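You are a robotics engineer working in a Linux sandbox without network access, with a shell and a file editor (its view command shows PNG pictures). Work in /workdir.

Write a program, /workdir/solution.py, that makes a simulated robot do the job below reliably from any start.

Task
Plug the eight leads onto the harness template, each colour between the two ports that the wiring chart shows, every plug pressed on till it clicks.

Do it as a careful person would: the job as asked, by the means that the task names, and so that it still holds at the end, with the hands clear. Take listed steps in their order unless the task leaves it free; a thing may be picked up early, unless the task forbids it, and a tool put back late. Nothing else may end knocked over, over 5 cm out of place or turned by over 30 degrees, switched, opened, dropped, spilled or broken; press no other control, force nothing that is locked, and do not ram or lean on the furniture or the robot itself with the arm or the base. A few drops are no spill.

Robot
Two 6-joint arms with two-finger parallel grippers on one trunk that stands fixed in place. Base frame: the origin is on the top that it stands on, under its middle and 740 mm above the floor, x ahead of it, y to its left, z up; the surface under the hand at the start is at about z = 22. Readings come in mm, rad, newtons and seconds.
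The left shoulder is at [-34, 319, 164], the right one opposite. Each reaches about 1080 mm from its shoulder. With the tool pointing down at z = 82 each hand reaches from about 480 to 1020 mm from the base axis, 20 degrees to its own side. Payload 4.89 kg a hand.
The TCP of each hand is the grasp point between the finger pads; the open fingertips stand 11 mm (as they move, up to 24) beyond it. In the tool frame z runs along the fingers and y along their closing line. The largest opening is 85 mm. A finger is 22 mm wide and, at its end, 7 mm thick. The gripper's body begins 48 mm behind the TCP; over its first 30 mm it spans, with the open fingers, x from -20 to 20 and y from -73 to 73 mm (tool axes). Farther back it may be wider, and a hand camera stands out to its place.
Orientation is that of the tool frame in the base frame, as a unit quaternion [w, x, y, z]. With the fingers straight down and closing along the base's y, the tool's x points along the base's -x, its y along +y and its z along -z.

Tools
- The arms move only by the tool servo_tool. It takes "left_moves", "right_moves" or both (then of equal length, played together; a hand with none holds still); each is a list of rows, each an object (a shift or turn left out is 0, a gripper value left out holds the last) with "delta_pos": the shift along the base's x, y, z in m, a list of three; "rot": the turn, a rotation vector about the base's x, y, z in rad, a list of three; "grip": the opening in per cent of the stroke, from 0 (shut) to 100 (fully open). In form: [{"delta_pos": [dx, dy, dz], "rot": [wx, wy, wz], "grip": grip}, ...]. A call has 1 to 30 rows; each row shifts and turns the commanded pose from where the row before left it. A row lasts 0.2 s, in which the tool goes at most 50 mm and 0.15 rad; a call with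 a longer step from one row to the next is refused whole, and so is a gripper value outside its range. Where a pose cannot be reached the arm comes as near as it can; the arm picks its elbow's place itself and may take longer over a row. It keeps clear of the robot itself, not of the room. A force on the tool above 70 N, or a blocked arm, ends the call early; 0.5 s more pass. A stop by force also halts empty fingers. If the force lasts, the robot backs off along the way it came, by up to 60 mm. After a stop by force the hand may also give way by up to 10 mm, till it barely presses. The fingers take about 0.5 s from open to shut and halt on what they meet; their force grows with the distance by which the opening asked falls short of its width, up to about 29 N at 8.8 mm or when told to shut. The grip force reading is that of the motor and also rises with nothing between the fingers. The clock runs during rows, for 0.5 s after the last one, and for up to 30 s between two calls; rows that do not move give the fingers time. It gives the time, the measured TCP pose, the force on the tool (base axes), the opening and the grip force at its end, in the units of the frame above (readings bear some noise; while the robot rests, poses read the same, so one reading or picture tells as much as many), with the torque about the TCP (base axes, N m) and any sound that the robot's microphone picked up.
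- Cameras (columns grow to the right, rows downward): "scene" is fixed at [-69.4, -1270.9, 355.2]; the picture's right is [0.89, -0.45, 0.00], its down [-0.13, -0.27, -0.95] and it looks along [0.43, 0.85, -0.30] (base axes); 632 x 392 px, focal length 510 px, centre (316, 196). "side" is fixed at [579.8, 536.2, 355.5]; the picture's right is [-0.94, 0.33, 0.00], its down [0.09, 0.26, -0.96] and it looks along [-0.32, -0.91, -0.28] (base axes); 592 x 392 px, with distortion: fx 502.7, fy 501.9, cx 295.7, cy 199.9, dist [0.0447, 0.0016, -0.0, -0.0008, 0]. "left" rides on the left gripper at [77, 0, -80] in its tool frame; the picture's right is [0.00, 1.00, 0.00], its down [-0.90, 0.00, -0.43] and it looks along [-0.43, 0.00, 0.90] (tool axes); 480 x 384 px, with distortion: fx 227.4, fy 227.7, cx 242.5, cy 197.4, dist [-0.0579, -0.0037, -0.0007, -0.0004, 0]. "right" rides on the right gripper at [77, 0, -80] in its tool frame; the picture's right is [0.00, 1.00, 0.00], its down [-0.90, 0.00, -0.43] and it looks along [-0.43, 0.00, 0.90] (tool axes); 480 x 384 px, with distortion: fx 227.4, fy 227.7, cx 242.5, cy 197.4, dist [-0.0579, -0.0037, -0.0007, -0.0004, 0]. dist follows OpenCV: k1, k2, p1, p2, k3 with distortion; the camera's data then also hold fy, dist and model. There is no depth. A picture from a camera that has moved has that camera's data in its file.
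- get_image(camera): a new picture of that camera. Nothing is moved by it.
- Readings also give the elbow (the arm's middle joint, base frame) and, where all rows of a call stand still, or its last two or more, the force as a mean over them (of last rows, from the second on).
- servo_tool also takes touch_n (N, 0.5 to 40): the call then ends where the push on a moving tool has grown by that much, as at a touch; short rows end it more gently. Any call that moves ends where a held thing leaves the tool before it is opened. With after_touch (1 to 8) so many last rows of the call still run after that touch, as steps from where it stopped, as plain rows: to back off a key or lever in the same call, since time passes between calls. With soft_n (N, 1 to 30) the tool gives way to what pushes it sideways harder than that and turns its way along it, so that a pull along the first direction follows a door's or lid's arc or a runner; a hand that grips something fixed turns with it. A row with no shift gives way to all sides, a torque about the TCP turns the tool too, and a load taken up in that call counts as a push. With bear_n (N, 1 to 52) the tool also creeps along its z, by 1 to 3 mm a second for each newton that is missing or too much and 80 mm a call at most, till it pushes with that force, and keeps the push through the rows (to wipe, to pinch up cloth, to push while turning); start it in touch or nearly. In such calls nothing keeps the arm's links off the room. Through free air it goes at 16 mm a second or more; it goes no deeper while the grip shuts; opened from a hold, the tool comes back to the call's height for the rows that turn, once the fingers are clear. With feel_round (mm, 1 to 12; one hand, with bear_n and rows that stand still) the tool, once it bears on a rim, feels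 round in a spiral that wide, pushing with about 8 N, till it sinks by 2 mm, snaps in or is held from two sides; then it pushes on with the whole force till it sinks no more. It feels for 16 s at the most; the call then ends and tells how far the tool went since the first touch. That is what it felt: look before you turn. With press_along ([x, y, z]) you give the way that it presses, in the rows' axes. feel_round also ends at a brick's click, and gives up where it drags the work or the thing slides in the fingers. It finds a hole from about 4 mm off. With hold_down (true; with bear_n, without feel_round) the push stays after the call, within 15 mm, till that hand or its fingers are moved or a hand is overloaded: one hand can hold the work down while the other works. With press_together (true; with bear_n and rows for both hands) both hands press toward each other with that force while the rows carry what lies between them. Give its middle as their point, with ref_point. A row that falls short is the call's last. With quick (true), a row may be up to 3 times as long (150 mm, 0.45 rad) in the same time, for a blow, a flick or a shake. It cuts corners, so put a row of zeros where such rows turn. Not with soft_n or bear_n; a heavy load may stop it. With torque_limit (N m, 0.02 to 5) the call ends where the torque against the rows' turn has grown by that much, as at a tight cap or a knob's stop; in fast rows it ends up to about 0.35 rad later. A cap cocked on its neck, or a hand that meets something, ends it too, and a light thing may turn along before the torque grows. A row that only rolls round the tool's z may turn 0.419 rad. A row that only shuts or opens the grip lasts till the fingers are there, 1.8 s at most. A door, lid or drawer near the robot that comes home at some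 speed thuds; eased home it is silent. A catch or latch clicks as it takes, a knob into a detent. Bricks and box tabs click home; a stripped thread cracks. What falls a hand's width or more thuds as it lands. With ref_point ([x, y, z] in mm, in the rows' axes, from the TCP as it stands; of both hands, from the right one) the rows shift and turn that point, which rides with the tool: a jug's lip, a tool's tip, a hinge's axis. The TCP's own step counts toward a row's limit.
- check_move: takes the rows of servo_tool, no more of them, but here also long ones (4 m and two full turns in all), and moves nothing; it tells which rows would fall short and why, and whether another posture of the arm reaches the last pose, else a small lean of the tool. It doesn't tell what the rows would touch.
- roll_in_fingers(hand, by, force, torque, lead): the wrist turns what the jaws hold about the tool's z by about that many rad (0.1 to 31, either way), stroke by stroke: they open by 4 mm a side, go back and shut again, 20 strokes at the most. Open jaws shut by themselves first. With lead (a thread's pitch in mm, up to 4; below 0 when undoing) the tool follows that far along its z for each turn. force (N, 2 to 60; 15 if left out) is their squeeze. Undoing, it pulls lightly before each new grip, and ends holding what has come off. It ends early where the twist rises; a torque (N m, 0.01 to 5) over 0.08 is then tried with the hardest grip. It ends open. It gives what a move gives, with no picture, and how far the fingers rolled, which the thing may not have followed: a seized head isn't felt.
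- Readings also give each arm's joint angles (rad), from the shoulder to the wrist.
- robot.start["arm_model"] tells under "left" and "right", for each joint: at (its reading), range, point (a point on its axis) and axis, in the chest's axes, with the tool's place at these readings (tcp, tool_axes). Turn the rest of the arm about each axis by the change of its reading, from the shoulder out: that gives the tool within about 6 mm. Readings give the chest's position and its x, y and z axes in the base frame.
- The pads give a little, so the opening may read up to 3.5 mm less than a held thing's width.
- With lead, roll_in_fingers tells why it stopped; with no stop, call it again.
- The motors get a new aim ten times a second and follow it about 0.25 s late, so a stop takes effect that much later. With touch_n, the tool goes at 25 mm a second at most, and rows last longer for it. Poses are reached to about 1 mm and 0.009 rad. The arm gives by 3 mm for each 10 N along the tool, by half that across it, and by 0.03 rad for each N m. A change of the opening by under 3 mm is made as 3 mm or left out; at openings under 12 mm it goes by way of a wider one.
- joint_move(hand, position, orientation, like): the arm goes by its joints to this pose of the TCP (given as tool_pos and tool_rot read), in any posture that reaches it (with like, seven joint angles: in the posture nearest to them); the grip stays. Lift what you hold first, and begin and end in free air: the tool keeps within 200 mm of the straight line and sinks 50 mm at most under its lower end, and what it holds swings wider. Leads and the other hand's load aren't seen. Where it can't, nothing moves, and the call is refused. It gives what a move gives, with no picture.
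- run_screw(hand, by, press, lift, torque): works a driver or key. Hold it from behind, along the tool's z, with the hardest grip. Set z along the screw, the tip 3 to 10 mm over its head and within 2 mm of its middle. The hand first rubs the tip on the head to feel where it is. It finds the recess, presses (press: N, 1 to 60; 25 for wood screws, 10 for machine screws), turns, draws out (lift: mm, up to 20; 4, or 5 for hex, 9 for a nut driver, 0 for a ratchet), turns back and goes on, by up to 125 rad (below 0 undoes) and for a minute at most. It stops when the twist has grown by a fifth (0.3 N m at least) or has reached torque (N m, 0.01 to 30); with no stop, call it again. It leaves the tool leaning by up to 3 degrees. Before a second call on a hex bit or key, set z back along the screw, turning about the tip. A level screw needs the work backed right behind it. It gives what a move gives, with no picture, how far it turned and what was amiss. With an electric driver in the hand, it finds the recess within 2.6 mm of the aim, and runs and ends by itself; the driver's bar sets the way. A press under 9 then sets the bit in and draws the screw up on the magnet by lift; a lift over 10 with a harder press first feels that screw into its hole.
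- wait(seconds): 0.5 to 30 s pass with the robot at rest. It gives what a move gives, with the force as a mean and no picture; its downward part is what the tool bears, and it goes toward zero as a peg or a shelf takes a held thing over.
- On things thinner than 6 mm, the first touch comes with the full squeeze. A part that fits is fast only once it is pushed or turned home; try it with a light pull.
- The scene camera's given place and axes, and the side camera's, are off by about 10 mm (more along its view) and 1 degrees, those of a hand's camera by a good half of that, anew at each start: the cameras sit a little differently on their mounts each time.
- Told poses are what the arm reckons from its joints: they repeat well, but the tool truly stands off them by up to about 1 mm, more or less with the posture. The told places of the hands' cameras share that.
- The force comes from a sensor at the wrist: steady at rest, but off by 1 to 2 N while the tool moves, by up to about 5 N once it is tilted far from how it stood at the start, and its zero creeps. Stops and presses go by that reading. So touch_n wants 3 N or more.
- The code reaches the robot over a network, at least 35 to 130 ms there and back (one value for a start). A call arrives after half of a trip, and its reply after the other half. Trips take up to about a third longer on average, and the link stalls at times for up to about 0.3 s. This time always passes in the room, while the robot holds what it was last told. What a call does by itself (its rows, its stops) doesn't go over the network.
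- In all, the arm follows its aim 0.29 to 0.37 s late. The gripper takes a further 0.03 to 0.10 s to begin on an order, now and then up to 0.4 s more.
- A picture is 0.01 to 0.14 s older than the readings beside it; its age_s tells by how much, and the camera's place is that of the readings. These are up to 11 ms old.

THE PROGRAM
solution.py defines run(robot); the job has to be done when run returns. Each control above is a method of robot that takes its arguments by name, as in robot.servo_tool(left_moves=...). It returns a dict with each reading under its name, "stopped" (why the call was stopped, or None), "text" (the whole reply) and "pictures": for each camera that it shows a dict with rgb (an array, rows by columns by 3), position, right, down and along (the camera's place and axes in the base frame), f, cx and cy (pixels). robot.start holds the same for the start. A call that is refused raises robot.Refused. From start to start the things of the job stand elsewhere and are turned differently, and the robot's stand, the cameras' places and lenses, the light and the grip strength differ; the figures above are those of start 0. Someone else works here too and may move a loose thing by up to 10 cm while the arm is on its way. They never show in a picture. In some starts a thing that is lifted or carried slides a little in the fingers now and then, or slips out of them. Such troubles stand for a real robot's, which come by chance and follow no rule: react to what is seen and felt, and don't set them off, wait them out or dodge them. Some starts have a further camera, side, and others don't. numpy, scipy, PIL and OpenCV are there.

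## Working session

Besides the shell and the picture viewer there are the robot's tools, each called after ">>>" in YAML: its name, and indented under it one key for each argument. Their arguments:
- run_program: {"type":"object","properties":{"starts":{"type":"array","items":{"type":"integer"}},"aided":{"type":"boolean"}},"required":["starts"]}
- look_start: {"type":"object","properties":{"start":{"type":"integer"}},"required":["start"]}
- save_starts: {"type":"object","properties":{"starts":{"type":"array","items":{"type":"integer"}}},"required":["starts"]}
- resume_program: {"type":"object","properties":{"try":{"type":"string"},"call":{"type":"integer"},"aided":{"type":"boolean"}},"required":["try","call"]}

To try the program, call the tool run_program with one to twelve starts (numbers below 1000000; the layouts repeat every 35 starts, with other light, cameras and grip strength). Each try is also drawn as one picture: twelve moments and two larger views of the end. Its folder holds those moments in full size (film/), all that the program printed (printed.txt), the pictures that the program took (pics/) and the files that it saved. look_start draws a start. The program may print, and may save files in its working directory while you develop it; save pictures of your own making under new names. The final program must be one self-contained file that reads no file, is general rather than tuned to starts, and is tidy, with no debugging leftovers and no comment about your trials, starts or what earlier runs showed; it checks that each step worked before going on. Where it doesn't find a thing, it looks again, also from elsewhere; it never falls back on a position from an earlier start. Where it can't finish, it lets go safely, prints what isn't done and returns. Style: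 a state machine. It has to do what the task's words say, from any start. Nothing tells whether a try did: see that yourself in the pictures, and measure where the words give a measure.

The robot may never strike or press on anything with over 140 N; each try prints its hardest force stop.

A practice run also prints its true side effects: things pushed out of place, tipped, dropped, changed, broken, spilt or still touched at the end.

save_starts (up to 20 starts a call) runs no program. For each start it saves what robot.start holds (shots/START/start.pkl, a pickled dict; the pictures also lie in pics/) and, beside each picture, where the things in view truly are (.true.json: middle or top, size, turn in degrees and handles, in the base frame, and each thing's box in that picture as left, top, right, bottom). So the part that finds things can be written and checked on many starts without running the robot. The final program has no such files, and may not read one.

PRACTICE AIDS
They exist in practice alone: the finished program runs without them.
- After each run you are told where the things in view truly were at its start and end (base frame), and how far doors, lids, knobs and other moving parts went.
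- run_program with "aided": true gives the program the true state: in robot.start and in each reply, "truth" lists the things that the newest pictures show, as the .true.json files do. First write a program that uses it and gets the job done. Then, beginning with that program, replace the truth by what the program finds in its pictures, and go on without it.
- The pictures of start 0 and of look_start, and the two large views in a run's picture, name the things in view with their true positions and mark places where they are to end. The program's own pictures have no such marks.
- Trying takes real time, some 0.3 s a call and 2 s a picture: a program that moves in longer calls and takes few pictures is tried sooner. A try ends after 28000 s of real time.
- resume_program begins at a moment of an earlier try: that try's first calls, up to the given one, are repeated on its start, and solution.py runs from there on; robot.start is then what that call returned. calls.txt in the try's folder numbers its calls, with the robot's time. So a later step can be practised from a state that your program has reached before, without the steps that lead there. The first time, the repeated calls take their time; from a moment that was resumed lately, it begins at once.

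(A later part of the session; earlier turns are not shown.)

```bash
cd /workdir/dev/parts; cat p4_arm.py; cat p5_look.py | head -150
```

```text
# ---------------------------------------------------------------- the arm and the room

UPPER_ARM, FOREARM, WRIST_SIDE, WRIST_LINK, WRIST_BACK = 425.0, 392.0, 133.5, 100.0, 242.0
CAMERA = np.array([77.0, 0.0, -80.0 - TIP])
# The mast on the trunk and the parked left arm, as rods: one end, the other end, the distance to keep.
TRUNK = [((-15, 0, 0), (-150, 0, 900), 54), ((106, 290, 0), (-85, 220, 540), 135)]


def hand_points(opening):
    """Points over the hand's surface, in tool axes from the fingertips."""
    inner = opening / 2
    outer = inner + FINGER_THICKNESS
    rings = [(0, 11, inner), (0, 11, outer), (-5, 9, outer + 6), (-15, 10, outer + 6), (-28, 11, outer + 6),
             (-38, 12, outer + 12), (-52, 18, max(outer + 26, 48)), (-72, 20, 64 + opening / 9),
             (-100, 22, 64 + opening / 9)]
    points = [(x * half, side * y, z) for z, half, y in rings for side in (-1, 1) for x in (-1, -0.5, 0, 0.5, 1)]
    points += [(x * 21, y, -72) for x in (-1, 1) for y in (-35, 0, 35)]
    points += [(*(out[:2] * r), z) for z, r in ((-100, 36), (-140, 48), (-190, 42), (-235, 46))
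               for out in level(np.arange(0, 360, 45.0))]
    points += [CAMERA + (x, y, z) for x, z in ((-13, -4), (15, 9), (26, -16), (0, -28)) for y in (-16, 16)]
    return np.array(points, float)


class Arm:
    """Joint angles of the right arm at poses, and how far it then stays from itself."""

    def __init__(self, start):
        model = start["arm_model"]["right"]
        self.shoulder = np.array(start["chest position"], float) + model["point"][0]
        self.limits = np.array(model["range"], float)[[0, 1, 3, 4, 5, 6]]

    def bearing(self, point):
        """The yaw at which the last joint is about in the middle of its range."""
        away = point[..., :2] - self.shoulder[:2]
        side = WRIST_SIDE / np.maximum(np.linalg.norm(away, axis=-1), 240)
        return heading(away) - np.degrees(np.arcsin(side))

    def solve(self, poses):
        """Gives the joints' least margin (rad), the least margin to the arm itself, and the wrist's balls."""
        axes, tips = tool_axes(poses), poses[:, :3] - self.shoulder
        tool_x, tool_y, tool_z = np.moveaxis(axes, -1, 0)
        wrist = tips - (WRIST_BACK + TIP) * tool_z
        radius = np.linalg.norm(wrist[:, :2], axis=1)
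        first = np.radians(heading(wrist)) - np.arcsin(WRIST_SIDE / np.maximum(radius, WRIST_SIDE))
        out = level(np.degrees(first))
        side = np.cross(UP, out)
        link = unit(np.cross(tool_z, side))
        knuckle = wrist - WRIST_LINK * link
        x, z = (knuckle * out).sum(1), knuckle[:, 2]
        bend = np.clip((x * x + z * z - UPPER_ARM ** 2 - FOREARM ** 2) / (2 * UPPER_ARM * FOREARM), -1, 1)
        third = np.arccos(bend)
        second = np.pi / 2 - np.arctan2(z, x) - np.arctan2(FOREARM * np.sin(third), UPPER_ARM + FOREARM * bend)
        fourth = np.arctan2(link[:, 2], (link * out).sum(1)) + second + third
        fifth = np.arccos(np.clip((tool_z * side).sum(1), -1, 1))
        nominal = np.degrees(first) - poses[:, 3]
        sixth = np.degrees(np.arctan2((link * tool_y).sum(1), -(link * tool_x).sum(1)))
        joints = np.stack([first, second, third, fourth, fifth, np.radians(nominal + wrap(sixth - nominal))], 1)
        slack = np.minimum(joints - self.limits[:, 0], self.limits[:, 1] - joints).min(1)
        slack = np.minimum(slack, np.minimum(np.sin(fifth) - 0.4, (radius - 165) / 100))

        joint = 138 * side
        elbow = joint + UPPER_ARM * (out * np.sin(second)[:, None] + UP * np.cos(second)[:, None])
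        local = np.array([(0, s * y, z) for s in (-1, 1) for y, z in ((48, -24), (60, -59), (60, -89))]
                         + [(82, 0, -115), (0, 0, -114), (0, 0, -170), (0, 0, -229)], float)
        balls = np.stack([knuckle, knuckle - 60 * side, knuckle - 127 * side], 1)
        parts = np.concatenate([tips[:, None] + local @ np.swapaxes(axes, 1, 2), balls], 1)
        sizes = np.array([42] * 6 + [42, 85, 85, 85] + [90] * 3)
        gaps = [segment_distance(parts, a[:, None], b[:, None]) - sizes - r for a, b, r in (
            (0 * joint - UP * self.shoulder[2], 0 * joint, 62), (0 * joint, joint, 60), (joint, elbow, 55))]
        gaps.append(segment_distance(parts[:, :10], (elbow - 131 * side)[:, None], balls[:, 2:]) - sizes[:10] - 34)
        balls = np.concatenate([wrist[:, None], balls], 1)
        rods = [(joint, elbow, 50), (elbow + 9 * side, elbow - 111 * side, 55), (elbow - 131 * side, balls[:, 3], 38),
                (balls[:, 1], balls[:, 3], 40), (wrist, tips - 60 * tool_z, 45)]
        for a, b, size in rods:
            points = np.linspace(a, b, 8, axis=1) + self.shoulder
            gaps += [segment_distance(points, np.array(foot), np.array(top)) - size - r for foot, top, r in TRUNK]
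        return slack, np.hstack(gaps).min(1), balls + self.shoulder


class Room:
    """What stands on the bench, as maps of the distance to things of a few heights."""
    BOX, STEP = (-60, 800, -1000, 320), 1.5

    def __init__(self):
        self.grid = box_grid(self.BOX, self.STEP)
        self.layers, self.planes = {}, []

    def cells(self, points):
        index = np.rint((points[..., :2] - (self.BOX[0], self.BOX[2])) / self.STEP).astype(int)
        return tuple(np.clip(index[..., k], 0, self.grid.shape[k] - 1) for k in (0, 1))

    def distances(self, mask):
        cells = np.minimum(cv2.distanceTransform((~mask).astype(np.uint8), cv2.DIST_L2, 5), 400)
        return (cells - 0.5) * self.STEP

    def put(self, name, top, mask):
        self.layers[name] = top, self.distances(mask)

    def put_posts(self, name, top, radius, places):
        mask = np.zeros(self.grid.shape[:2], bool)
        if len(places):
            mask[self.cells(np.array(places))] = True
        self.layers[name] = top, self.distances(mask) + self.STEP / 2 - radius

    def put_board(self, board):
        local = (self.grid - board[:3]) @ spin(board[3])
        self.put("board", BOARD_TOP, in_box(local, OUTLINE))
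        self.put("parts", PARTS_TOP, np.any([in_box(local, p) for p in PARTS], 0))
        self.put("lever", LEVER_TOP, in_box(local, LEVER))

    def beside(self, name, points):
        """Level distance of points from the things of one map."""
        return self.layers[name][1][self.cells(points)]

    def gap(self, points, skip=()):
        """Distance of points from the nearest thing; below 0 inside one. The bench itself is left out."""
        cells, gap = self.cells(points), np.full(points.shape[:-1], 300.0)
        for name, (top, layer) in self.layers.items():
            if name not in skip:
                beside, above = layer[cells], points[..., 2] - top
                gap = np.minimum(gap, np.where((beside > 0) & (above > 0), np.hypot(beside, above),
                                               np.maximum(beside, above)))
        for solid in self.planes:
            gap = np.minimum(gap, np.max([points @ normal - offset for normal, offset in solid], 0))
        return gap


class Stuck(Exception):
    """A step did not go as planned; the state machine looks again and goes on."""


class Hand:
    """Moves the right hand along ways that are checked against the arm and the room."""

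    def __init__(self, robot):
        self.robot, self.reply = robot, robot.start
        self.arm, self.room = Arm(robot.start), Room()
        self.mount, self.opening = np.zeros(6), STROKE
        self.clicks = self.pops = 0
        self.pose = np.zeros(5)
        self.pose[3] = self.arm.bearing(np.array(self.reply["right_tool_pos"], float))
        self.follow()

    def measured(self):
        w, x, y, z = self.reply["right_tool_rot"]
        axes = Rotation.from_quat([x, y, z, w]).as_matrix()
        return np.array(self.reply["right_tool_pos"], float) + TIP * axes[:, 2], axes

    def follow(self):
        """Takes the measured pose for the commanded one, as the robot does after a stop."""
        tip, self.axes = self.measured()
        yaw = self.pose[3] + wrap(heading(self.axes[:, 1]) - 90 - self.pose[3])
        self.pose = np.r_[tip, yaw, np.degrees(np.arctan2(self.axes[2, 0], -self.axes[2, 2]))]

    @property
    def force(self):
        return np.array(self.reply.get("right_mean force", self.reply["right_contact_force"]), float)

    @property
    def width(self):
        return self.reply["right_opening"]

    def nearest_turn(self, place, yaw):
        """That yaw as the last joint can take it at that place."""
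        middle = self.arm.bearing(place)
        return middle + wrap(yaw - middle)

    def margin(self, poses, opening, skip=()):
        """The room (mm) left around the hand and arm at each pose; below 0 the pose is not to be taken."""
        poses = np.atleast_2d(poses)
        slack, own, balls = self.arm.solve(poses)
        local = hand_points(opening)
        points = poses[:, None, :3] + local @ np.swapaxes(tool_axes(poses), 1, 2)
        allowance = np.clip(-local[:, 2] * 0.06 - 1, 0, 8)
        bench = np.where(local[:, 2] < -20, points[..., 2], 300 * points[..., 2])
        gap = np.minimum(self.room.gap(points, skip), bench) - allowance
        wrist = np.minimum(self.room.gap(balls, skip), balls[..., 2]) - 68
        return np.min([gap.min(1), wrist.min(1), own, (slack - 0.06) * 100], 0)

    def leeway(self, poses, force):
        """The room (mm) that the arm has from itself when it pushes down from these poses with that force."""
        slack, own, _ = self.arm.solve(np.array(poses) - [0, 0, 0.33 * force + 4, 0, 0])
        return np.minimum(own, (slack - 0.06) * 100)

    def steps(self, way, speed=240.0, rate=40.0):
        """The poses of the rows that follow a way at that many mm/s and degrees/s."""
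        poses = []
        for a, b in zip(way, way[1:]):
            angle = np.hypot(*(b - a)[3:])
            travel = np.linalg.norm((b - a)[:3]) + np.radians(angle) * TIP
            poses += list(np.linspace(a, b, int(max(travel / speed, angle / rate) / 0.2) + 2)[1:])
        return np.array(poses)

    def listen(self, reply):
        sounds = " ".join(line for line in reply["text"].splitlines() if "heard" in line)
        self.clicks += sounds.count("snap")
        self.pops += sounds.count("pop")
        return reply

    def send(self, rows, **options):
        self.reply = self.listen(self.robot.servo_tool(right_moves=rows, **options))
        if self.reply["stopped"] or "bear_n" in options:
            self.follow()
        return self.reply["stopped"]

    def move(self, *way, speed=240.0, rate=40.0, opening=None, rest=0, **options):
        """Follows the way unchecked. Only a touch that was asked for may stop it; tells whether one did."""
        poses = self.steps([self.pose] + [np.array(p, float) for p in way], speed, rate)
        # The force reading shifts as the tool turns, so a call that feels for a touch turns by little.
        turned = np.cumsum(np.hypot(*np.diff(np.vstack([self.pose, poses]), axis=0)[:, 3:].T)) * ("touch_n" in options)
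        parts = [part for run in np.split(poses, np.flatnonzero(np.diff(turned // 35)) + 1)
                 for part in np.array_split(run, -(-len(run) // 26))]
        for part in parts:
            rows = []
            for pose in part:
                axes = tool_axes(pose)
                shift = pose[:3] - self.pose[:3] - TIP * (axes - self.axes)[:, 2]
                rows.append({"delta_pos": list(shift / 1000),
                             "rot": list(Rotation.from_matrix(axes @ self.axes.T).as_rotvec())})
                self.pose, self.axes = pose, axes
            if opening is not None:
                rows[0]["grip"], self.opening, opening = 100 * opening / STROKE, opening, None
            stopped = self.send(rows + [{}] * rest * (part is parts[-1]), **options)
            if stopped and "as much as was asked" in stopped:
                return True
            if stopped:
                raise Stuck(stopped)
        tip, axes = self.measured()
        off = np.linalg.norm(tip - self.pose[:3]) + 50 * np.linalg.norm(axes - self.axes)
        if rest or off > 25:
            self.follow()
        if off > 25:
            raise Stuck("the arm fell short")
        return False

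    def grip(self, opening):
        self.opening = min(opening, STROKE)
        self.send([{"grip": 100 * self.opening / STROKE}])

    def shut(self, gently):
        """Shuts the fingers; gently, it goes by small steps, in case they meet something that stands fast."""
        openings = [*np.arange(self.opening - 3.5, RADIUS, -3.5)] * int(gently) + [0.0]
        self.opening = 0.0
        self.send([{"grip": 100 * opening / STROKE} for opening in openings])

    def look(self):
        return View(self.listen(self.robot.get_image(camera="right"))["pictures"]["right"], self.mount)

    def route(self, goal, opening, lowest=70.0, over_board=None):
        """The shortest clear way to a pose by up, across and down, by way of one more pose if need be."""
        here, ways = self.pose, [[]]
        middle = (here + goal) / 2
        outward = unit((middle[:3] - self.arm.shoulder) * [1, 1, 0])
        for height in (lowest, lowest + 30, lowest + 80, lowest + 150):
            a, b = (np.r_[p[:2], max(p[2], height), p[3:]] for p in (here, goal))
            ways.append([a, b])
            for out, pitch in itertools.product((0, 40, 90, 160, -60), (middle[4], 0, 25)):
                via = np.r_[(a + b)[:3] / 2 + out * outward, middle[3], pitch]
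                ways += [[a, via, b], [a, np.r_[via[:3], a[3], pitch], np.r_[via[:3], b[3], pitch], b]]
        for out, pitch in itertools.product((40, 90, 160), (0, 25)):
            a, b = (np.r_[p[:3] + out * unit((p[:3] - self.arm.shoulder) * [1, 1, 0]), p[3:]] for p in (here, goal))
            a[2], b[2] = max(a[2], lowest), max(b[2], lowest)
            ways.append([a, np.r_[a[:4], pitch], np.r_[b[:4], pitch], b])
        ways = [self.steps([here] + way + [goal], 60, 25) for way in ways], ways
        ends = self.margin([here, goal], opening)
        for poses, way in sorted(zip(*ways), key=lambda pair: len(pair[0])):
            near = [np.linalg.norm(poses[:, :3] - p[:3], axis=1) + np.hypot(*(poses - p)[:, 3:].T) for p in (here, goal)]
            need = np.minimum(5, np.minimum(ends[0] - 1 + near[0] / 12, ends[1] - 1 + near[1] / 12))
            if over_board and (poses[self.room.beside("board", poses) < 0, 2] < over_board).any():
                continue
            if (self.margin(poses, opening) >= need).all():
                return [p for p, before in zip(way + [goal], [here] + way) if abs(p - before).max() > 1e-6] or [goal]
        raise Stuck("no clear way")

    def travel(self, goal, opening=None, lowest=70.0, **options):
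        width = max(self.width, opening or 0)
        return self.move(*self.route(np.array(goal, float), width, lowest), opening=opening, **options)


# ---------------------------------------------------------------- looking about

class Eyes:
    """Finds the template, the chart and the plugs, and keeps the room's maps up to date."""

    def __init__(self, hand):
        self.hand, self.room = hand, hand.room
        self.board = self.chart = self.wiring = None
        self.balance = np.ones(3, np.float32)
        shape = self.room.grid.shape[:2]
        self.bench, self.bare = np.zeros(shape, bool), np.zeros(shape, bool)
        self.cords = {colour: np.zeros(shape, bool) for colour in COLOURS}
        self.hints = {colour: np.zeros(shape, np.float32) for colour in COLOURS}
        self.loose = {colour: [] for colour in COLOURS}
        self.stations, self.references = [], []

    def look_from(self, pose, lowest=70.0):
        self.hand.travel(pose, opening=STROKE, lowest=lowest, rest=1)
        return self.hand.look()

    def vantage(self, targets, eyes, spread=25.0):
        """The pose, quickest to reach, that puts the camera at one of these places with the targets in view."""
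        hand, targets, eyes = self.hand, np.atleast_2d(targets), np.atleast_2d(eyes)
        bearing = hand.arm.bearing(targets.mean(0))
        turns = np.array(list(itertools.product(np.r_[hand.pose[3], bearing + np.arange(-150, 151, 15)],
                                                (-25, -12, 0, 6, 12, 25, 38, 50))))
        poses = np.hstack([np.repeat(eyes, len(turns), 0), np.tile(turns, (len(eyes), 1))])
        axes = tool_axes(poses)
        x, y, z = np.einsum("tni,nij->jtn", targets[:, None] - poses[:, :3], axes)
        depth, high = 0.9 * z - 0.43 * x, 0.9 * x + 0.43 * z
        poses[:, :3] -= axes @ CAMERA
        seen = (high - spread > -0.05 * depth) & (high + spread < 0.75 * depth) & (abs(y) + spread < 0.95 * depth)
        poses = poses[seen.all(0) & (poses[:, 2] > 30)]
        effort = np.linalg.norm(poses[:, :3] - hand.pose[:3], axis=1) + 5 * np.hypot(*(poses - hand.pose)[:, 3:].T)
        effort += 0.8 * abs(poses[:, 3] - bearing) + 2 * abs(poses[:, 4] - 15)
        clear = hand.margin(poses, STROKE) > 12 if len(poses) else np.zeros(0, bool)
        return poses[clear][effort[clear].argmin()] if clear.any() else None

    def find_board(self):
        """Finds the template, and from several views of it how the camera sits on the hand."""
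        hand = self.hand
        for x, y in ((380, -390), (380, -200), (380, -600), (480, -390), (330, -390)):
            first = self.look_from([x, y, 250, 0, 10], lowest=250)
            rough = spot_board(first)
            if rough is not None:
                break
        else:
            raise Stuck("the template is not in sight")
        self.room.put_board(rough)
        self.room.planes = [chart_solid(np.r_[on_board(rough, [OUTLINE[1] + 5, 0, 0])[:2], rough[3]])]
        pictures = [first.picture]
        for x, y, z, yaw, pitch in ((45, 0, 125, 0, 12), (10, -40, 85, 80, 5), (30, 0, 70, 0, 38), (10, 60, 85, -95, 5),
                                    (20, 40, 110, -150, -10)):
            pose = np.r_[on_board(rough, [x, y, z]), yaw + rough[3], pitch]
            if hand.margin(pose, STROKE)[0] > 8:
                pictures.append(self.look_from(pose).picture)
        fits = [fit_board(pictures, lambda x: (x[:4], x[4:]), np.r_[shifted(rough, first.axes @ shift), shift, 0, 0, 0],
                          lambda x: np.r_[x[4:7] / 20, (x[2] - BOARD_TOP) * 0.5], (12, 9, 7, 5, 3, 2, 1.5))
                for shift in itertools.product((-9, 0, 9), (-9, 0, 9), (0,))]
        x, share = max(fits, key=lambda fit: fit[1])
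        if share < 0.4:
            raise Stuck("the template's edges do not fit")
        self.board, hand.mount = x[:4], x[4:]
        self.room.put_board(self.board)
        around = box_grid((-200, 100, -260, 260), 4.0)
        outside = ~in_box(around, np.array(OUTLINE) * 1.15)
        around = on_board(self.board, around) * [1, 1, 0]
        views = [View(p, hand.mount) for p in pictures]
        tone = np.median(np.vstack([v.sample(around)[outside & v.shows(around)] for v in views]), 0)
        self.balance = (WOOD / tone).astype(np.float32)

    def board_views(self):
        """Views of the template's four quarters, from the same poses each time."""
        if self.stations:
            return [self.look_from(pose, lowest=110) for pose in self.stations]
        stations, views = [], []
        for x, y in ((60, -93), (-60, -93), (-60, 93), (60, 93)):
            middle = on_board(self.board, [x, y, 0])
            pose = self.vantage(middle, [middle + (dx, 0, 210) for dx in (0, -15)], spread=72)
            if pose is not None:
                stations.append(pose)
                views.append(self.look_from(pose, lowest=110))
        self.stations = stations
        return views

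    def stray(self, colour, seated):
        return find_stray(self.board_views(), self.references, self.balance, self.board, colour, seated)

    def find_wiring(self):
        near = np.r_[on_board(self.board, [OUTLINE[1] + 40, 0, 0])[:2], self.board[3]]
        views = []
        for x, y, z, yaw, pitch in ((90, 0, 250, -175, 25), (80, 60, 220, -165, 25), (80, -60, 220, -180, 25),
                                    (40, 0, 280, -175, 30)):
            pose = np.r_[on_board(self.board, [x, y, z]), yaw + self.board[3], pitch]
            if self.hand.margin(pose, STROKE)[0] > 10:
                views.append(self.look_from(pose))
                reading = read_chart(views, self.balance, near)
                if reading:
                    self.chart, self.wiring = reading
                    behind = level(self.board[3])
                    self.room.planes = [chart_solid(self.chart), [(-behind, -behind @ self.chart - CHART_DEPTH)]]
                    return
        raise Stuck("the chart cannot be read")

    def hidden(self, view, points):
        """Whether the template or the chart stands between the camera and points beside the template."""
        rise = (view.eye - points) / (view.eye[2] - points[..., 2:])
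        covered = np.zeros(points.shape[:-1], bool)
        for name in ("board", "parts"):
            top = self.room.layers[name][0]
            covered |= (self.room.beside(name, points + rise * (top - points[..., 2:])) < 1) & (points[..., 2] < top)
        return covered

    def scan(self, views):
        """Takes in from these views where the bench is bare, and where cords and loose plugs lie."""
        room, sightings = self.room, []
        nearest = np.full(self.bench.shape, np.inf)
        for view in views:
            corners = room.cells(view.eye + np.outer((-1.2, 1.2), (1, 1, 0)) * view.eye[2])
            part = tuple(slice(*ends) for ends in corners)
            flat = room.grid[part] + UP * 2
            rgb = cv2.GaussianBlur(view.rgb * self.balance, (0, 0), 0.6)
            ground = ground_of(rgb, 60 * view.focal[0] / view.eye[2])
            tint, shade = chroma(rgb), rgb[..., 0] / ground[..., 0]
            wood = (abs(tint[..., 0] + 4) < 25) & (abs(tint[..., 1]) < 11) & (shade > 0.74) & (shade < 1.3)
            wood &= rgb[..., 0] > 0.35 * np.percentile(rgb[:200, :, 0], 70)
            likes = np.dstack([likeness(rgb, ground, colour) for colour in COLOURS] + [wood]).astype(np.float32)
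            tinted = (view.sample(flat, rgb / ground) - 1) @ unit(CORD_TINTS).T
            away = np.linalg.norm((flat - view.eye)[..., :2], axis=-1) / view.eye[2]
            seen = view.shows(flat) & (away < 1.15) & ~self.hidden(view, flat)
            low, high = view.sample(flat, likes), view.sample(flat + UP * 9, likes)
            wood, best = np.zeros_like(self.bench), seen & (away < nearest[part])
            wood[part] = (low[..., -1] > 0.6) & seen
            self.bench |= wood
            nearest[part][best], self.bare[part][best] = away[best], wood[part][best]
            for k, colour in enumerate(COLOURS):
                self.cords[colour][part][best] = ((tinted.argmax(-1) == k) & (tinted[..., k] > 0.22))[best]
                self.hints[colour][part][best] = high[..., k][best]
                blobs = self.blobs(view, rgb, colour, flat[0, 0] + UP * 9, high[..., k] > 0.5, wood)
                sightings += [(doubt, colour, place) for doubt, place in blobs]
        for colour in COLOURS:
            kept = [p for p in self.loose[colour] if nearest[room.cells(p)] > 0.8]
            rivals = [p for other in HUES for p in self.loose[other] if colour not in HUES]
            for _, _, place in sorted((s for s in sightings if s[1] == colour), key=lambda s: s[0]):
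                if all(np.linalg.norm((place - p)[:2]) > gap for ps, gap in ((kept, 15), (rivals, 12)) for p in ps):
                    kept.append(place)
            self.loose[colour] = kept

    def blobs(self, view, rgb, colour, corner, mask, wood):
```

```bash
cd /workdir/dev/parts; cat p5_look.py | tail -n +151; cat p6_plan.py | head -210
```

```text
        """(doubt, place) of each plug-sized blob with bench around it, in a map that begins at that corner."""
        room, found = self.room, []
        count, _, stats, centres = cv2.connectedComponentsWithStats(
            cv2.morphologyEx(mask.astype(np.uint8), cv2.MORPH_OPEN, disc(3)))
        for stat, centre in zip(stats[1:], centres[1:]):
            place = corner + np.r_[centre[::-1], 0] * room.STEP
            away = np.linalg.norm((place - view.eye)[:2]) / view.eye[2]
            ring = place + level(np.arange(0, 360, 10.0)) * 22
            around = wood[room.cells(ring)].sum() / max((room.beside("board", ring) > 8).sum(), 12)
            if not (100 < stat[cv2.CC_STAT_AREA] * room.STEP ** 2 < 600 and stat[2:4].max() * room.STEP < 36
                    and away < 1.1 and around > 0.4 and view.shows(place + (ring - place) * 0.6).all()
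                    and min(room.beside("board", place) - 2, room.beside("clutter", place) - 4) > 0):
                continue
            tone = np.median(view.sample((place + (ring - place) * 0.15)[None], rgb)[0], 0)
            alike = np.linalg.norm(view.sample(ring[None], rgb)[0] - tone, axis=1) < 0.2 * np.linalg.norm(tone)
            if alike.mean() < 0.2 and could_be(tone, colour):
                found.append((away + 1 - around + 2 * alike.mean(), place))
        return found

    def hunches(self, colour, centre, reach):
        """The few places within reach where the bench shows most of a colour, be it no whole plug."""
        room, places = self.room, []
        allowed = (np.linalg.norm((room.grid - centre)[..., :2], axis=-1) < reach) & (room.layers["clutter"][1] > 4)
        allowed &= (room.layers["board"][1] > 0) & ((room.layers["loose"][1] > 2) | (colour in HUES))
        density = cv2.GaussianBlur(self.hints[colour] * allowed, (0, 0), 2.8)
        while len(places) < 3 and density.max() > 0.3:
            places.append(room.grid[np.unravel_index(density.argmax(), density.shape)] + UP * 11)
            density[np.linalg.norm((room.grid - places[-1])[..., :2], axis=-1) < 25] = 0
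        return places

    def survey(self):
        """Looks over the bench all round the template."""
        views = []
        for x, y in ((195, 325), (45, 315), (-105, 315), (10, 0), (-105, -315), (45, -315), (195, -335)):
            spot = on_board(self.board, [x, y, 0]) * [1, 1, 0]
            poses = [np.r_[spot + [dx, 0, 150], 0, pitch] for dx, pitch in ((0, 15), (30, 25), (60, 35))]
            views += [self.look_from(p, lowest=150) for p in [p for p in poses if self.hand.margin(p, STROKE)[0] > 10][:1]]
        room = self.room
        room.put("clutter", 50.0, np.zeros_like(self.bench))
        self.scan(views)
        top = cv2.morphologyEx(self.bench.astype(np.uint8), cv2.MORPH_OPEN, disc(16))
        past_edge = room.grid[..., 1] < np.percentile(room.grid[top > 0][:, 1], 1)
        room.put("edge", -100.0, past_edge)
        clutter = ~self.bench & ~past_edge & (room.layers["board"][1] > 30)
        clutter = cv2.morphologyEx(clutter.astype(np.uint8), cv2.MORPH_OPEN, disc(11))
        room.put("clutter", 50.0, clutter > 0)
        for places in self.loose.values():
            places[:] = [p for p in places if room.beside("clutter", p) > 6]

    def glance(self, places, spread=55.0):
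        """Looks down on these places of the bench from as near as shows them all; gives the view, or None."""
        middle = np.mean(places, 0) * [1, 1, 0]
        for height, aside in ((200, 0), (230, 0), (230, 40), (270, 40), (320, 80)):
            pose = self.vantage(places, middle + UP * height + aside * level(np.arange(0, 360, 45.0)), spread)
            if pose is not None:
                view = self.look_from(pose, lowest=100)
                self.scan([view])
                return view
        return None

    def wholeness(self, view, colour):
        """Near 1 if the cord runs unbroken from plug to plug, much less if another lies across it."""
        ends, step = np.array(self.loose[colour][:2]), 0.6
        low, high = ends.min(0) - 110, ends.max(0) + 110
        grid = box_grid((low[0], high[0], low[1], high[1]), step) + UP * 2
        rgb = cv2.GaussianBlur(view.sample(grid, view.rgb.astype(np.float32)) * self.balance, (0, 0), 0.8)
        others = [c for c in COLOURS if c != colour
                  and (c == "black" or any(in_box(p, (low[0] - 150, high[0] + 150, low[1], high[1])) for p in self.loose[c]))]
        share = cord_share(rgb / ground_of(rgb, 90) - 1, colour, others or ["white"])
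        share[~view.shows(grid)] = 0
        unseen = self.hidden(view, grid) | (self.room.beside("board", grid) < 8)
        ridge = (share > 0.35) & (share >= cv2.dilate(share, disc(1))) & ~unseen
        plugs = [np.linalg.norm(grid - view.at_height(view.project(p), 2.0), axis=-1) < 9 for p in ends]
        for floor in np.arange(1.4, 0.1, -0.05):
            _, parts = cv2.connectedComponents(((share > floor) | unseen | plugs[0] | plugs[1]).astype(np.uint8))
            if plugs[0].any() and set(parts[plugs[0]]) & set(parts[plugs[1]]):
                on_cord = ridge & np.isin(parts, parts[plugs[0]])
                return floor / np.median(share[on_cord]) if on_cord.any() else 1.0
        return 0.0

    def cord_toward(self, colour, place):
        """A point of the cord a hand's width from the plug at that place, or None."""
        _, parts = cv2.connectedComponents(cv2.dilate(self.cords[colour].astype(np.uint8), disc(2)))
        away = np.linalg.norm((self.room.grid - place)[..., :2], axis=-1)
        own = np.isin(parts, parts[self.cords[colour] & (away < 16)]) & (away > 45) & (away < 65)
        return np.median(self.room.grid[own], 0) if own.any() else None

    def bare_without(self, colour):
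        def around(mask, cells):
            return cv2.dilate(mask.astype(np.uint8), disc(cells)) > 0
        others = np.any([self.cords[c] for c in COLOURS if c not in (colour, "black")], 0)
        open_bench = (self.room.layers["clutter"][1] > 10) & (self.room.layers["board"][1] > 10)
        return self.bare | around(self.cords[colour], 8) & ~around(others, 1) & open_bench

    def lifted(self, colour):
        """Takes a lead off the maps of the bench."""
        self.bare, self.loose[colour] = self.bare_without(colour), []
        self.cords[colour][:] = self.hints[colour][:] = False

    def elbow_room(self, colour):
        """For each cell, how far the bench is bare around it once that lead is gone."""
        taken = ~self.bare_without(colour)
        return self.room.distances(cv2.morphologyEx(taken.astype(np.uint8), cv2.MORPH_OPEN, disc(1)) > 0)

    def examine(self, colour, place):
        """Looks at a plug from three sides and gives how it lies, or None if there is none."""
        views, first = [], heading(self.hand.pose[:3] - place)
        for third in range(3):
            eyes = np.array([place + r * (level(first + 120.0 * third + a) * np.sin(t) + UP * np.cos(t))
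                             for a in (0, -25, 25) for t in np.radians((36, 27)) for r in (150, 185)])
            ground = place * [1, 1, 0] + UP * 3
            open_view = [self.room.gap(ground + unit(e - ground) * np.arange(8, 140, 6.0)[:, None], ("loose",)).min() > 6
                         for e in eyes]
            for choice in (eyes[open_view], place + (eyes - place) * [0.25, 0.25, 1.15]):
                pose = self.vantage(place, choice) if len(choice) else None
                if pose is not None:
                    views.append(self.look_from(pose, lowest=min(pose[2], self.hand.pose[2])))
                    break
        fits = []
        for with_metal in (False, True):
            plug = fit_plug(views, self.balance, place, colour, with_metal)
            fits += [plug] if plug and plug.match > 0.45 else []
            if fits and fits[0].match > 0.75:
                break
        return max(fits, key=lambda fit: fit.match, default=None)


# ---------------------------------------------------------------- grasps

@dataclass
class Grasp:
    """A hold on a plug, and how the plug then sits in the hand."""
    pose: np.ndarray
    opening: float
    mouth: np.ndarray   # from the fingertips, in tool axes; of a loose hold, the point that is set on the bench
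    pitch: float        # at which the held plug is upright; of a loose hold, at which it is put down
    stub: float         # the stub's heading from the yaw, at that pitch
    cost: float
    cover: float = 0.0  # the length of the body between the pads; 0 of a loose hold
    lean: float = 0.0   # of a pinch on its end, by how much the plug still leans when it is put down

    @property
    def firm(self):
        return self.cover >= 10.5

    @property
    def tipping(self):
        """How far the hand drags a leaning plug's top, with its rim on the bench, to tip it upright."""
        lean = np.radians(self.lean)
        return (HEIGHT - 2) * np.sin(lean) + COLLAR_RADIUS * (1 - np.cos(lean)) + 2.3 * (lean > 0)

    def over(self, place, yaw):
        """The pose that holds the plug upright with its mouth at that place."""
        return np.r_[place - tool_axes([0, 0, 0, yaw, self.pitch]) @ self.mouth, yaw, self.pitch]

    def stub_at(self, poses):
        """The end of the held plug's stub, and its direction, at these poses."""
        upright, axes = tool_axes([0, 0, 0, 0, self.pitch]), tool_axes(poses)
        way = axes @ (level(self.stub) @ upright)
        return poses[..., :3] + axes @ (self.mouth + STUB_HEIGHT * upright[2]) + STUB_REACH * way, way


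def hold_across(plug, yaw, pitch):
    """The grasp at that yaw and pitch whose pads cover most of the body, or None."""
    axes = tool_axes([0, 0, 0, yaw, pitch])
    axis, stub = plug.axis @ axes, plug.stub @ axes
    axis = unit(axis * [1, 0, 1])
    middles = np.stack(np.meshgrid(np.arange(-12, 12.1, 0.5), 0, np.arange(-12, 8.1, 0.5)), -1).reshape(-1, 3)
    corners = np.array([[-FINGER_HALF_WIDTH, 0, 0], [FINGER_HALF_WIDTH, 0, 0]]) - middles[:, None]
    lying, in_the_way = plug.tilt > 60, abs(stub[1]) > 0.7
    if lying and abs(stub[1]) > 0.45:
        return None
    fits = plug.middle[2] + (corners @ axes[2]).min(1) >= (1.5 if lying else 4.5)
    fits &= BODY_MIDDLE + (corners @ axis).min(1) >= (1.0 if lying else 4.0)
    if in_the_way:
        fits &= middles[:, 2] + axis[2] * (STUB_HEIGHT - BODY_MIDDLE) >= STUB_RADIUS + 0.2
    line = middles[:, None] + axis * (np.arange(COLLAR_HEIGHT + 0.5, HEIGHT) - BODY_MIDDLE)[:, None]
    covered = ramp(np.minimum(-line[..., 2], FINGER_HALF_WIDTH - abs(line[..., 0])), 0, 3).sum(1)
    covered = np.where(fits, covered - 0.01 * abs(middles[:, 0]), 0)
    if covered.max() < 2.5:
        return None
    middle = middles[covered.argmax()]
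    upright = np.degrees(np.arctan2(axis[0], -axis[2]))
    stub = tool_axes([0, 0, 0, 0, upright]) @ stub
    askew = np.degrees(np.arcsin(min(abs(stub[1]), 1)))
    if not in_the_way:
        stub[1] = np.clip(stub[1], -0.45 * abs(stub[0]), 0.45 * abs(stub[0]))
    cost = (14 - covered.max()) / 5 + (upright / 30) ** 2 + (min(askew, 45) / 25) ** 2
    return Grasp(np.r_[plug.middle - axes @ middle, yaw, pitch], 30.0 + 6 * (askew > 30), middle - axis * BODY_MIDDLE,
                 upright, heading(stub), cost, covered.max())


def across_grasps(hand, plug):
    """The grasps across a plug's body that the arm and the room allow, and from which it can be turned upright."""
    if plug.tilt < 25:
        yaws = heading(plug.stub) + np.array([0, -20, 20, -40, 40, -65, 65, 90])
        leans = (0, -15, 15, -30, 25, 35, 45)
    else:
        yaws, leans = heading(plug.axis) + np.array([0, -10, 10]), (-35, -30, -25, -15, 0, 15, 30, 45, 50, 55, 60)
    grasps = []
    for yaw, lean in itertools.product(hand.nearest_turn(plug.middle, np.r_[yaws, yaws + 180]), leans):
        pitch = lean + np.degrees(np.arctan2(plug.axis @ level(yaw), plug.axis[2]))
        grasp = hold_across(plug, yaw, pitch) if -41 < pitch < 66 else None
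        if grasp:
            grasp.cost += (plug.axis @ level(yaw + 90) / 0.15) ** 2 * (plug.tilt >= 25)
            grasp.cost += 4 * ramp(pitch, 35, 50) * (not grasp.firm)
            grasps.append(grasp)
    return with_room(hand, grasps)


def end_pinches(hand, plug):
    """Holds on the top end of a lying plug, clear of its stub, in which it can be tipped upright on the bench."""
    yaw, pitch = hand.nearest_turn(plug.middle, heading(plug.axis) + 180), max(90 - plug.tilt, 0) / 2 - 6
    axes, grasps = tool_axes([0, 0, 0, yaw, pitch]), []
    edge = plug.at(STUB_HEIGHT + (STUB_RADIUS + 0.5) / np.sin(np.radians(pitch + plug.tilt)))
    tip = np.r_[edge[:2], max(edge[2] - 1, RADIUS)] + FINGER_HALF_WIDTH * axes[:, 0] + 3.7 * axes[:, 2]
    for lean in (18, 26, 34):
        final = pitch + plug.tilt - lean
        final_axes = tool_axes([0, 0, 0, yaw, final])
        turned = final_axes @ axes.T @ plug.axes
        foot = (plug.middle - tip) @ axes + lowest_point(np.zeros(3), turned) * final_axes[2]
        grasps.append(Grasp(np.r_[tip, yaw, pitch], 30.0, foot, final, heading(turned[:, 0]) - yaw, (lean / 22) ** 2, 4.0, lean))
    return with_room(hand, grasps, narrowings=(0, 6, 9))


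def with_room(hand, grasps, narrowings=(0, 6)):
    """Those grasps that the hand can come down to and shut in, dearer where it is tight."""
    kept = []
    shut = hand.margin([grasp.pose for grasp in grasps], 2 * RADIUS, skip=("pins",)) if grasps else []
    for grasp in itertools.compress(grasps, np.greater_equal(shut, 0)):
        for narrower in narrowings:
            room = hand.margin([grasp.pose, shifted(grasp.pose, 40 * UP)], grasp.opening - narrower).min()
            if room > 0.5:
                grasp.opening -= narrower
                grasp.cost += narrower / 6 + 2 * ramp(room, 5, 0)
                kept.append(grasp)
                break
    return sorted(kept, key=lambda g: g.cost)


def loose_grasps(hand, plug, floor=0.0):
    """Grasps that will lift a plug though not turn it upright. One on its head is put down with its stub up."""
    grasps, on_head, lying = [], plug.tilt > 120, 60 < plug.tilt < 120
    for turn, pitch in itertools.product(range(0, 360, 30 if lying else 20), (0, -20, 20, -35, 35)):
        yaw = hand.nearest_turn(plug.middle, heading(plug.axis) + turn)
        final = np.clip(pitch - 90 * on_head * np.sign(plug.stub @ level(yaw)), -40, 60)
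        axes, final_axes = tool_axes([0, 0, 0, yaw, pitch]), tool_axes([0, 0, 0, yaw, final])
        corner, final_corner = FINGER_HALF_WIDTH * abs(np.sin(np.radians([pitch, final])))
        turned = final_axes @ axes.T @ plug.axes
        cost = 4 * (plug.stub @ axes[:, 1]) ** 2 + (9 - abs(final - pitch) / 10 if on_head else (pitch / 20) ** 2)
        cost += 3 * (lying and turn % 90 > 0)
        for aside in (0, -6, 6, -9, 9):
            tip = np.r_[plug.middle[:2], floor + max(3.2 + 0.8 * corner, 2 + corner)] + aside * level(yaw)
            middle = (plug.middle - tip) @ axes
            height = max(-lowest_point(np.zeros(3), turned), middle @ final_axes[2] + final_corner + 2)
            grasps.append(Grasp(np.r_[tip, yaw, pitch], 36.0, middle - height * final_axes[2], final,
                                heading(-turned[:, 2] if on_head else plug.stub) - yaw, cost + (aside / 5) ** 2))
    return with_room(hand, grasps)


# ---------------------------------------------------------------- leads

def arc_headings(chord, length, side):
    """A cord's heading all along it, if it bows in an arc to the left (1) or the right (-1) of its chord."""
    half = brentq(lambda a: np.sin(a) / a - min(np.linalg.norm(chord) / length, 0.99), 0.01, np.pi)
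    return heading(chord) + side * np.degrees(half) * np.linspace(1, -1, 40)


def arc(start, end, length, side):
    return start + np.cumsum(level(arc_headings(end - start, length, side)), 0) * length / 40


def lost_in_bend(angle):
    """By how much a cord reaches less far if it has to bend by that much where it leaves its plug."""
    bend = np.radians(abs(wrap(angle)))
    return STUB_REACH * (1 - np.cos(bend)) + 9 * (bend - np.sin(bend))


@dataclass
class Lead:
    colour: str
    ports: dict                                  # name -> place of the pin's foot
    seated: dict = field(default_factory=dict)   # name -> heading of the plug's stub
    side: int = 1                                # the cord is to bow left (1) or right of the way between the ports
    buried: float = 0.0                          # above 0 once another cord was seen to lie across it
    kinked: float = 0.0                          # the length that kinks take from it, raised when it gets taut
    moves: int = 0                               # how often its next plug was set aside
    setbacks: int = 0
    lost: int = 0                                # how often in a row none of its plugs was found
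    failures: list = field(default_factory=list)  # the poses of grasps that came to nothing
    shunned: np.ndarray = None                   # the place of a plug by which the lead would not come free

    @property
    def span(self):
        first, second = self.ports.values()
        return second - first

    @property
    def length(self):
        return np.linalg.norm(self.span) + SLACK - self.kinked

    @property
    def free_ports(self):
        return [name for name in self.ports if name not in self.seated]

    @property
    def anchor(self):
        return self.ports[next(iter(self.seated))] + UP * STUB_HEIGHT

    @property
    def anchor_stub(self):
        return next(iter(self.seated.values()))

    def reach(self, toward):
        """How far from the seated plug the other one gets in that heading, if its own stub points back."""
        return self.length - lost_in_bend(toward - self.anchor_stub)

    def reaches(self, place):
        return not self.seated or np.linalg.norm(place - self.anchor) < self.length + self.kinked + 25

    def shuns(self, place):
        return self.shunned is not None and np.linalg.norm((place - self.shunned)[:2]) < 25

    def warily(self, grasps):
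        """The grasps, best first, made dearer where they are like one that failed."""
        for grasp in grasps:
            grasp.cost += 3 * sum((abs(grasp.pose - pose) < (15, 15, 15, 25, 18)).all() for pose in self.failures)
        return sorted(grasps, key=lambda grasp: grasp.cost)

    def bow(self, side):
        return arc(*self.ports.values(), self.length, side)

    def stub_wish(self, port):
        """The heading that the stub at that port should have for the cord to bow as planned."""
        first, *_, last = arc_headings(self.span, self.length, 0.85 * self.side)
```

```bash
cd /workdir/dev/parts; cat p6_plan.py | tail -n +211
```

```text
        return first if port == next(iter(self.ports)) else last + 180

    def turn_wish(self, plug, place, stub):
        """How far to turn the second plug on its way to that place and stub heading so that the cord gets no twist."""
        def bend(place, stub):
            chord = heading(place - self.anchor)
            return wrap(chord - self.anchor_stub) + wrap(stub + 180 - chord)
        return bend(place, stub) - bend(plug.middle, heading(plug.stub))

    def slack(self, grasp, poses):
        """The length of cord to spare between the seated plug and the held one."""
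        fixed = level(self.anchor_stub)
        end, held = grasp.stub_at(poses)
        chord = end - self.anchor - STUB_REACH * fixed
        bends = np.arccos(np.clip([unit(chord) @ fixed, -(unit(chord) * held).sum(-1)], -1, 1))
        return self.length - 2 * STUB_REACH - np.linalg.norm(chord, axis=-1) - 9 * (bends - np.sin(bends)).sum(0)


@dataclass
class Plan:
    """What to do with a plug: seat it at a port with that yaw or, without a port, put it down at that pose."""
    plug: Plug
    grasp: Grasp
    cost: float
    port: str = None
    yaw: float = None
    pose: np.ndarray = None
    stretch: bool = False     # whether the cord is pulled straight first
    spot: np.ndarray = None   # where the lead's other plug is to rest till its turn
    way: list = None          # the way on which it is set there


def plan_seating(hand, lead, plug, grasps, port):
    """The best of these grasps for seating a plug at a port, with the yaw there, or None."""
    place, wish, best = lead.ports[port], lead.stub_wish(port), None
    astray = np.array([0, -12, 12, -25, 25, -40, 40, -55, 55, -75, 75, -100, 100, -130, 130, 180])
    for grasp in grasps:
        if best and grasp.cost > best.cost:
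            break
        yaws = hand.nearest_turn(place, wish + astray - grasp.stub)
        poses = [grasp.over(place + UP * height, yaw) for height in (2, HOVER, 110) for yaw in yaws]
        room = hand.margin(poses, RELEASE, skip=("pins",)).reshape(3, -1).min(0)
        costs = grasp.cost + np.minimum((astray / 35) ** 2, abs(astray) / 20) + 2 * ramp(room, 8, 0)
        costs += 2 * ramp(hand.leeway(poses[:len(yaws)], PUSH), 3, -3)
        if lead.seated:
            twist = abs(yaws - astray - grasp.pose[3] - lead.turn_wish(plug, place, wish))
            costs += 4 * ramp(twist, 150, 300)
        costs[room < 1.5] = np.inf
        if costs.min() < (best.cost if best else np.inf):
            best = Plan(plug, grasp, costs.min(), port, yaws[costs.argmin()])
    return best


def spot_costs(hand, elbow_room, spots):
    """How ill suited these places on the bench are for putting a plug down and taking it up again."""
    room = hand.room
    from_base = np.linalg.norm((spots - hand.arm.shoulder)[..., :2], axis=-1)
    solid = room.gap(spots + UP * 20, skip=set(room.layers) - {"clutter"})
    return (5 * ramp(elbow_room[room.cells(spots)], 36, 0) ** 2 + 14 * ramp(room.beside("board", spots), 70, 0) ** 2
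            + 14 * ramp(solid, 110, 0) ** 2 + 14 * ramp(room.beside("edge", spots), 70, 0) ** 2
            + 8 * ramp(from_base, 340, 200) ** 2)


def best_apart(spots, costs, count, gap):
    """(cost, spot) of the cheapest spots that lie that far apart."""
    spots, costs, best = spots.reshape(-1, 3), costs.flatten(), []
    for _ in range(count):
        best.append((costs.min(), spots[costs.argmin()]))
        costs[np.linalg.norm(spots - best[-1][1], axis=1) < gap] += 1000
    return best


def resting_spots(hand, elbow_room, lead, port, wish):
    """(cost, spot) of places where the second plug may rest, best in the wished heading from the first one's port."""
    turns, shares = np.meshgrid(np.arange(-180, 180, 4.0), np.arange(0.55, 0.88, 0.04))
    ways = level(wish + turns)
    spots = lead.ports[port] * [1, 1, 0] + ways * (shares * (lead.length - lost_in_bend(turns)))[..., None]
    costs = sum(spot_costs(hand, elbow_room, spots + ways * by) for by in (0, DRAG)) * 0.6
    return best_apart(spots, costs + (turns / 70) ** 2 + 5 * (0.87 - shares), 8, 28)


def plan_lay_out(hand, elbow_room, lead, plan):
    """Adds to a first plug's plan how the hanging one is set down and dragged upright; tells whether it can be."""
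    grasp, port, length = plan.grasp, lead.ports[plan.port], lead.length
    hover = grasp.over(port + UP * HOVER, plan.yaw)
    stations = [(OVERHANG - DRAG, length + 60), (OVERHANG - DRAG, length - 18), (0.36 * length - DRAG, 0.93 * length - 12),
                (0.57 * length - 0.7 * DRAG, 0.82 * length - 9), (0.75 * length - 0.3 * DRAG, 0.66 * length - 6),
                (0.87 * length, 0.5 * length - 3)]
    options = itertools.product(resting_spots(hand, elbow_room, lead, plan.port, plan.yaw + grasp.stub),
                                ((1, 0), (0.8, 0.5), (0.5, 2), (0, 4)), ((6, 0), (5, 0.3), (3, 1.5)))
    for cost, spot, share, last in sorted(((a + b + c, spot, share, last) for (a, spot), (share, b), (last, c) in options),
                                          key=lambda option: option[0]):
        yaw = plan.yaw + share * wrap(heading(spot - port) - plan.yaw - grasp.stub)
        way = [grasp.over(spot - level(yaw + grasp.stub) * back + UP * height, yaw) for back, height in stations[:last]]
        way += [np.r_[hover[:2], max(0.4 * length, hover[2]), hover[3:]], hover]
        if hand.margin(way, RELEASE).min() > 1 and hand.margin(hand.steps(way, 100), RELEASE).min() > 1:
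            plan.cost, plan.spot, plan.way = plan.cost + cost, spot, way
            return True
    return False


def plan_drawing(hand, lead, plug, other):
    """The way on which the held plug draws its cord out from under the template; empty if it lies clear of it."""
    room, chord = hand.room, (plug.middle - other) * [1, 1, 0]
    side = np.sign(wrap(heading(plug.stub) - heading(-chord)))
    lies = np.vstack([arc(plug.middle, other, lead.length, side), np.linspace(plug.middle, other)])
    if room.beside("board", lies).min() > 6:
        return []
    along = np.arange(15, lead.length, 5.0)
    for turn in sorted(np.arange(-120, 121, 6.0), key=abs):
        if (room.beside("board", other + along[:, None] * level(heading(chord) + turn)) < np.minimum(0.3 * along, 30)).any():
            continue
        share = np.linspace(0, 1, 7)[1:]
        radii = np.linalg.norm(chord) + share ** 3 * (lead.length - 8 - np.linalg.norm(chord))
        shifts = radii[:, None] * level(heading(chord) + share * turn) - chord
        way = [shifted(hand.pose, shift) for shift in shifts]
        if hand.margin(hand.steps([hand.pose] + way, 100), RELEASE, skip=("loose",)).min() > 1:
            return way
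    return []


def best_setting(hand, elbow_room, lead, plug, grasp, spots, costs, cord):
    """The best plan to put a plug down on one of these spots, with its stub toward a point of its cord, or None."""
    costs = costs + spot_costs(hand, elbow_room, spots) + 6 * ramp(hand.room.beside("loose", spots), 35, 5)
    best, turns = None, np.arange(-135, 136, 15.0)
    for cost, spot in best_apart(spots, costs + 1000 * (hand.room.beside("board", spots) < 15), 14, 17):
        if best and grasp.cost + cost > best.cost:
            break
        stub = heading(cord - spot)
        yaws = hand.nearest_turn(spot, stub + turns - grasp.stub)
        poses = np.array([grasp.over(spot, yaw) for yaw in yaws])
        room = np.min([hand.margin(poses + np.pad(by * level(yaws) + UP * height, ((0, 0), (0, 2))), RELEASE)
                       for by, height in ((0, 1), (grasp.tipping, 1), (0, STRETCH_HEIGHT))], 0)
        costs = grasp.cost + cost + (turns / 35) ** 2 + 2 * ramp(room, 10, 3) + 1000 * (room < 3)
        if lead.seated:
            costs += 6 * ramp(abs(yaws - turns - grasp.pose[3] - lead.turn_wish(plug, spot, stub)), 150, 300)
            costs += 1000 * (lead.slack(grasp, poses) < -5)
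        else:
            costs += ((yaws - grasp.pose[3]) / 120) ** 2
        if costs.min() < (best.cost if best else 1000):
            best = Plan(plug, grasp, costs.min(), pose=poses[costs.argmin()])
    return best


def plan_setting(hand, elbow_room, lead, plug, grasp, near, cord):
    """The plan to put a plug down near a place, or None."""
    spots = (near * [1, 1, 0] + box_grid((-180, 181, -180, 181), 9.0)).reshape(-1, 3)
    costs = np.linalg.norm((spots - near)[:, :2], axis=1) / 30
    if lead.seated:
        spare = lead.reach(heading(spots - lead.anchor)) - np.linalg.norm(spots - lead.anchor, axis=1)
        costs += 8 * ramp(spare, 40, 5) + 1000 * (spare < 5)
    return best_setting(hand, elbow_room, lead, plug, grasp, spots, costs, lead.anchor if lead.seated else cord)


def plan_stretching(hand, elbow_room, lead, plug, grasp):
    """The plan to pull a second plug's cord straight and put the plug down at the end of it, or None."""
    headings, plans = heading(plug.middle - lead.anchor) + np.arange(-180, 180, 4.0), []
    for aside in (0, 45, 75):
        reach = lead.reach(headings) - lost_in_bend(aside)
        spots = lead.anchor * [1, 1, 0] + level(headings) * (reach - EASE)[:, None]
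        lines = np.linspace(lead.anchor, spots + UP * (STRETCH_HEIGHT + STUB_HEIGHT), 50)[6:]
        clear = hand.room.gap(lines, skip=("board", "loose", "edge")).min(0)
        costs = 3 * ramp(clear, 4, -3) + (wrap(headings - headings[45]) / 60) ** 2 + (aside / 60) ** 2
        plans.append(best_setting(hand, elbow_room, lead, plug, grasp, spots, costs, lead.anchor))
    plan = min(filter(None, plans), key=lambda plan: plan.cost, default=None)
    if plan:
        plan.stretch = True
    return plan


def plan_swing(hand, lead, grasp, goal):
    """A way for the second plug to a pose, on which the cord is neither taut nor trailing."""
    share, ways = np.linspace(0, 1, 15)[:, None], []
    hump = np.minimum(1, 4 * np.minimum(share, 1 - share))
    outward = unit(((hand.pose + goal)[:3] / 2 - hand.arm.shoulder) * [1, 1, 0])
    heights = np.arange(max(goal[2], 65), 340, 4.0)
    for lean, out, late in itertools.product((None, 0, 20), (0, 35, -35, 70), (1, 2, 0.5)):
        way = hand.pose + (goal - hand.pose) * share
        way[:, :3] += hump * out * outward
        way[:, 3:4] = hand.pose[3] + (goal[3] - hand.pose[3]) * share ** late
        if lean is not None:
            way[:, 4:] += hump * (lean - way[:, 4:])
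        slack = lead.slack(grasp, (way * [1, 1, 0, 1, 1])[:, None] + heights[:, None] * [0, 0, 1, 0, 0])
        way[:, 2] = heights[np.maximum((slack > 42).sum(1) - 1, 0)]
        way = list(way[1:]) + [goal]
        poses = hand.steps([hand.pose] + way, 60, 25)[1:]
        if hand.margin(poses, RELEASE).min() > 1.5:
            ways.append((lead.slack(grasp, poses[4:]).min(), way))
            if ways[-1][0] > 0:
                break
    if not ways:
        return hand.route(goal, RELEASE, 85, over_board=65)
    return max(ways, key=lambda option: option[0])[1]
```

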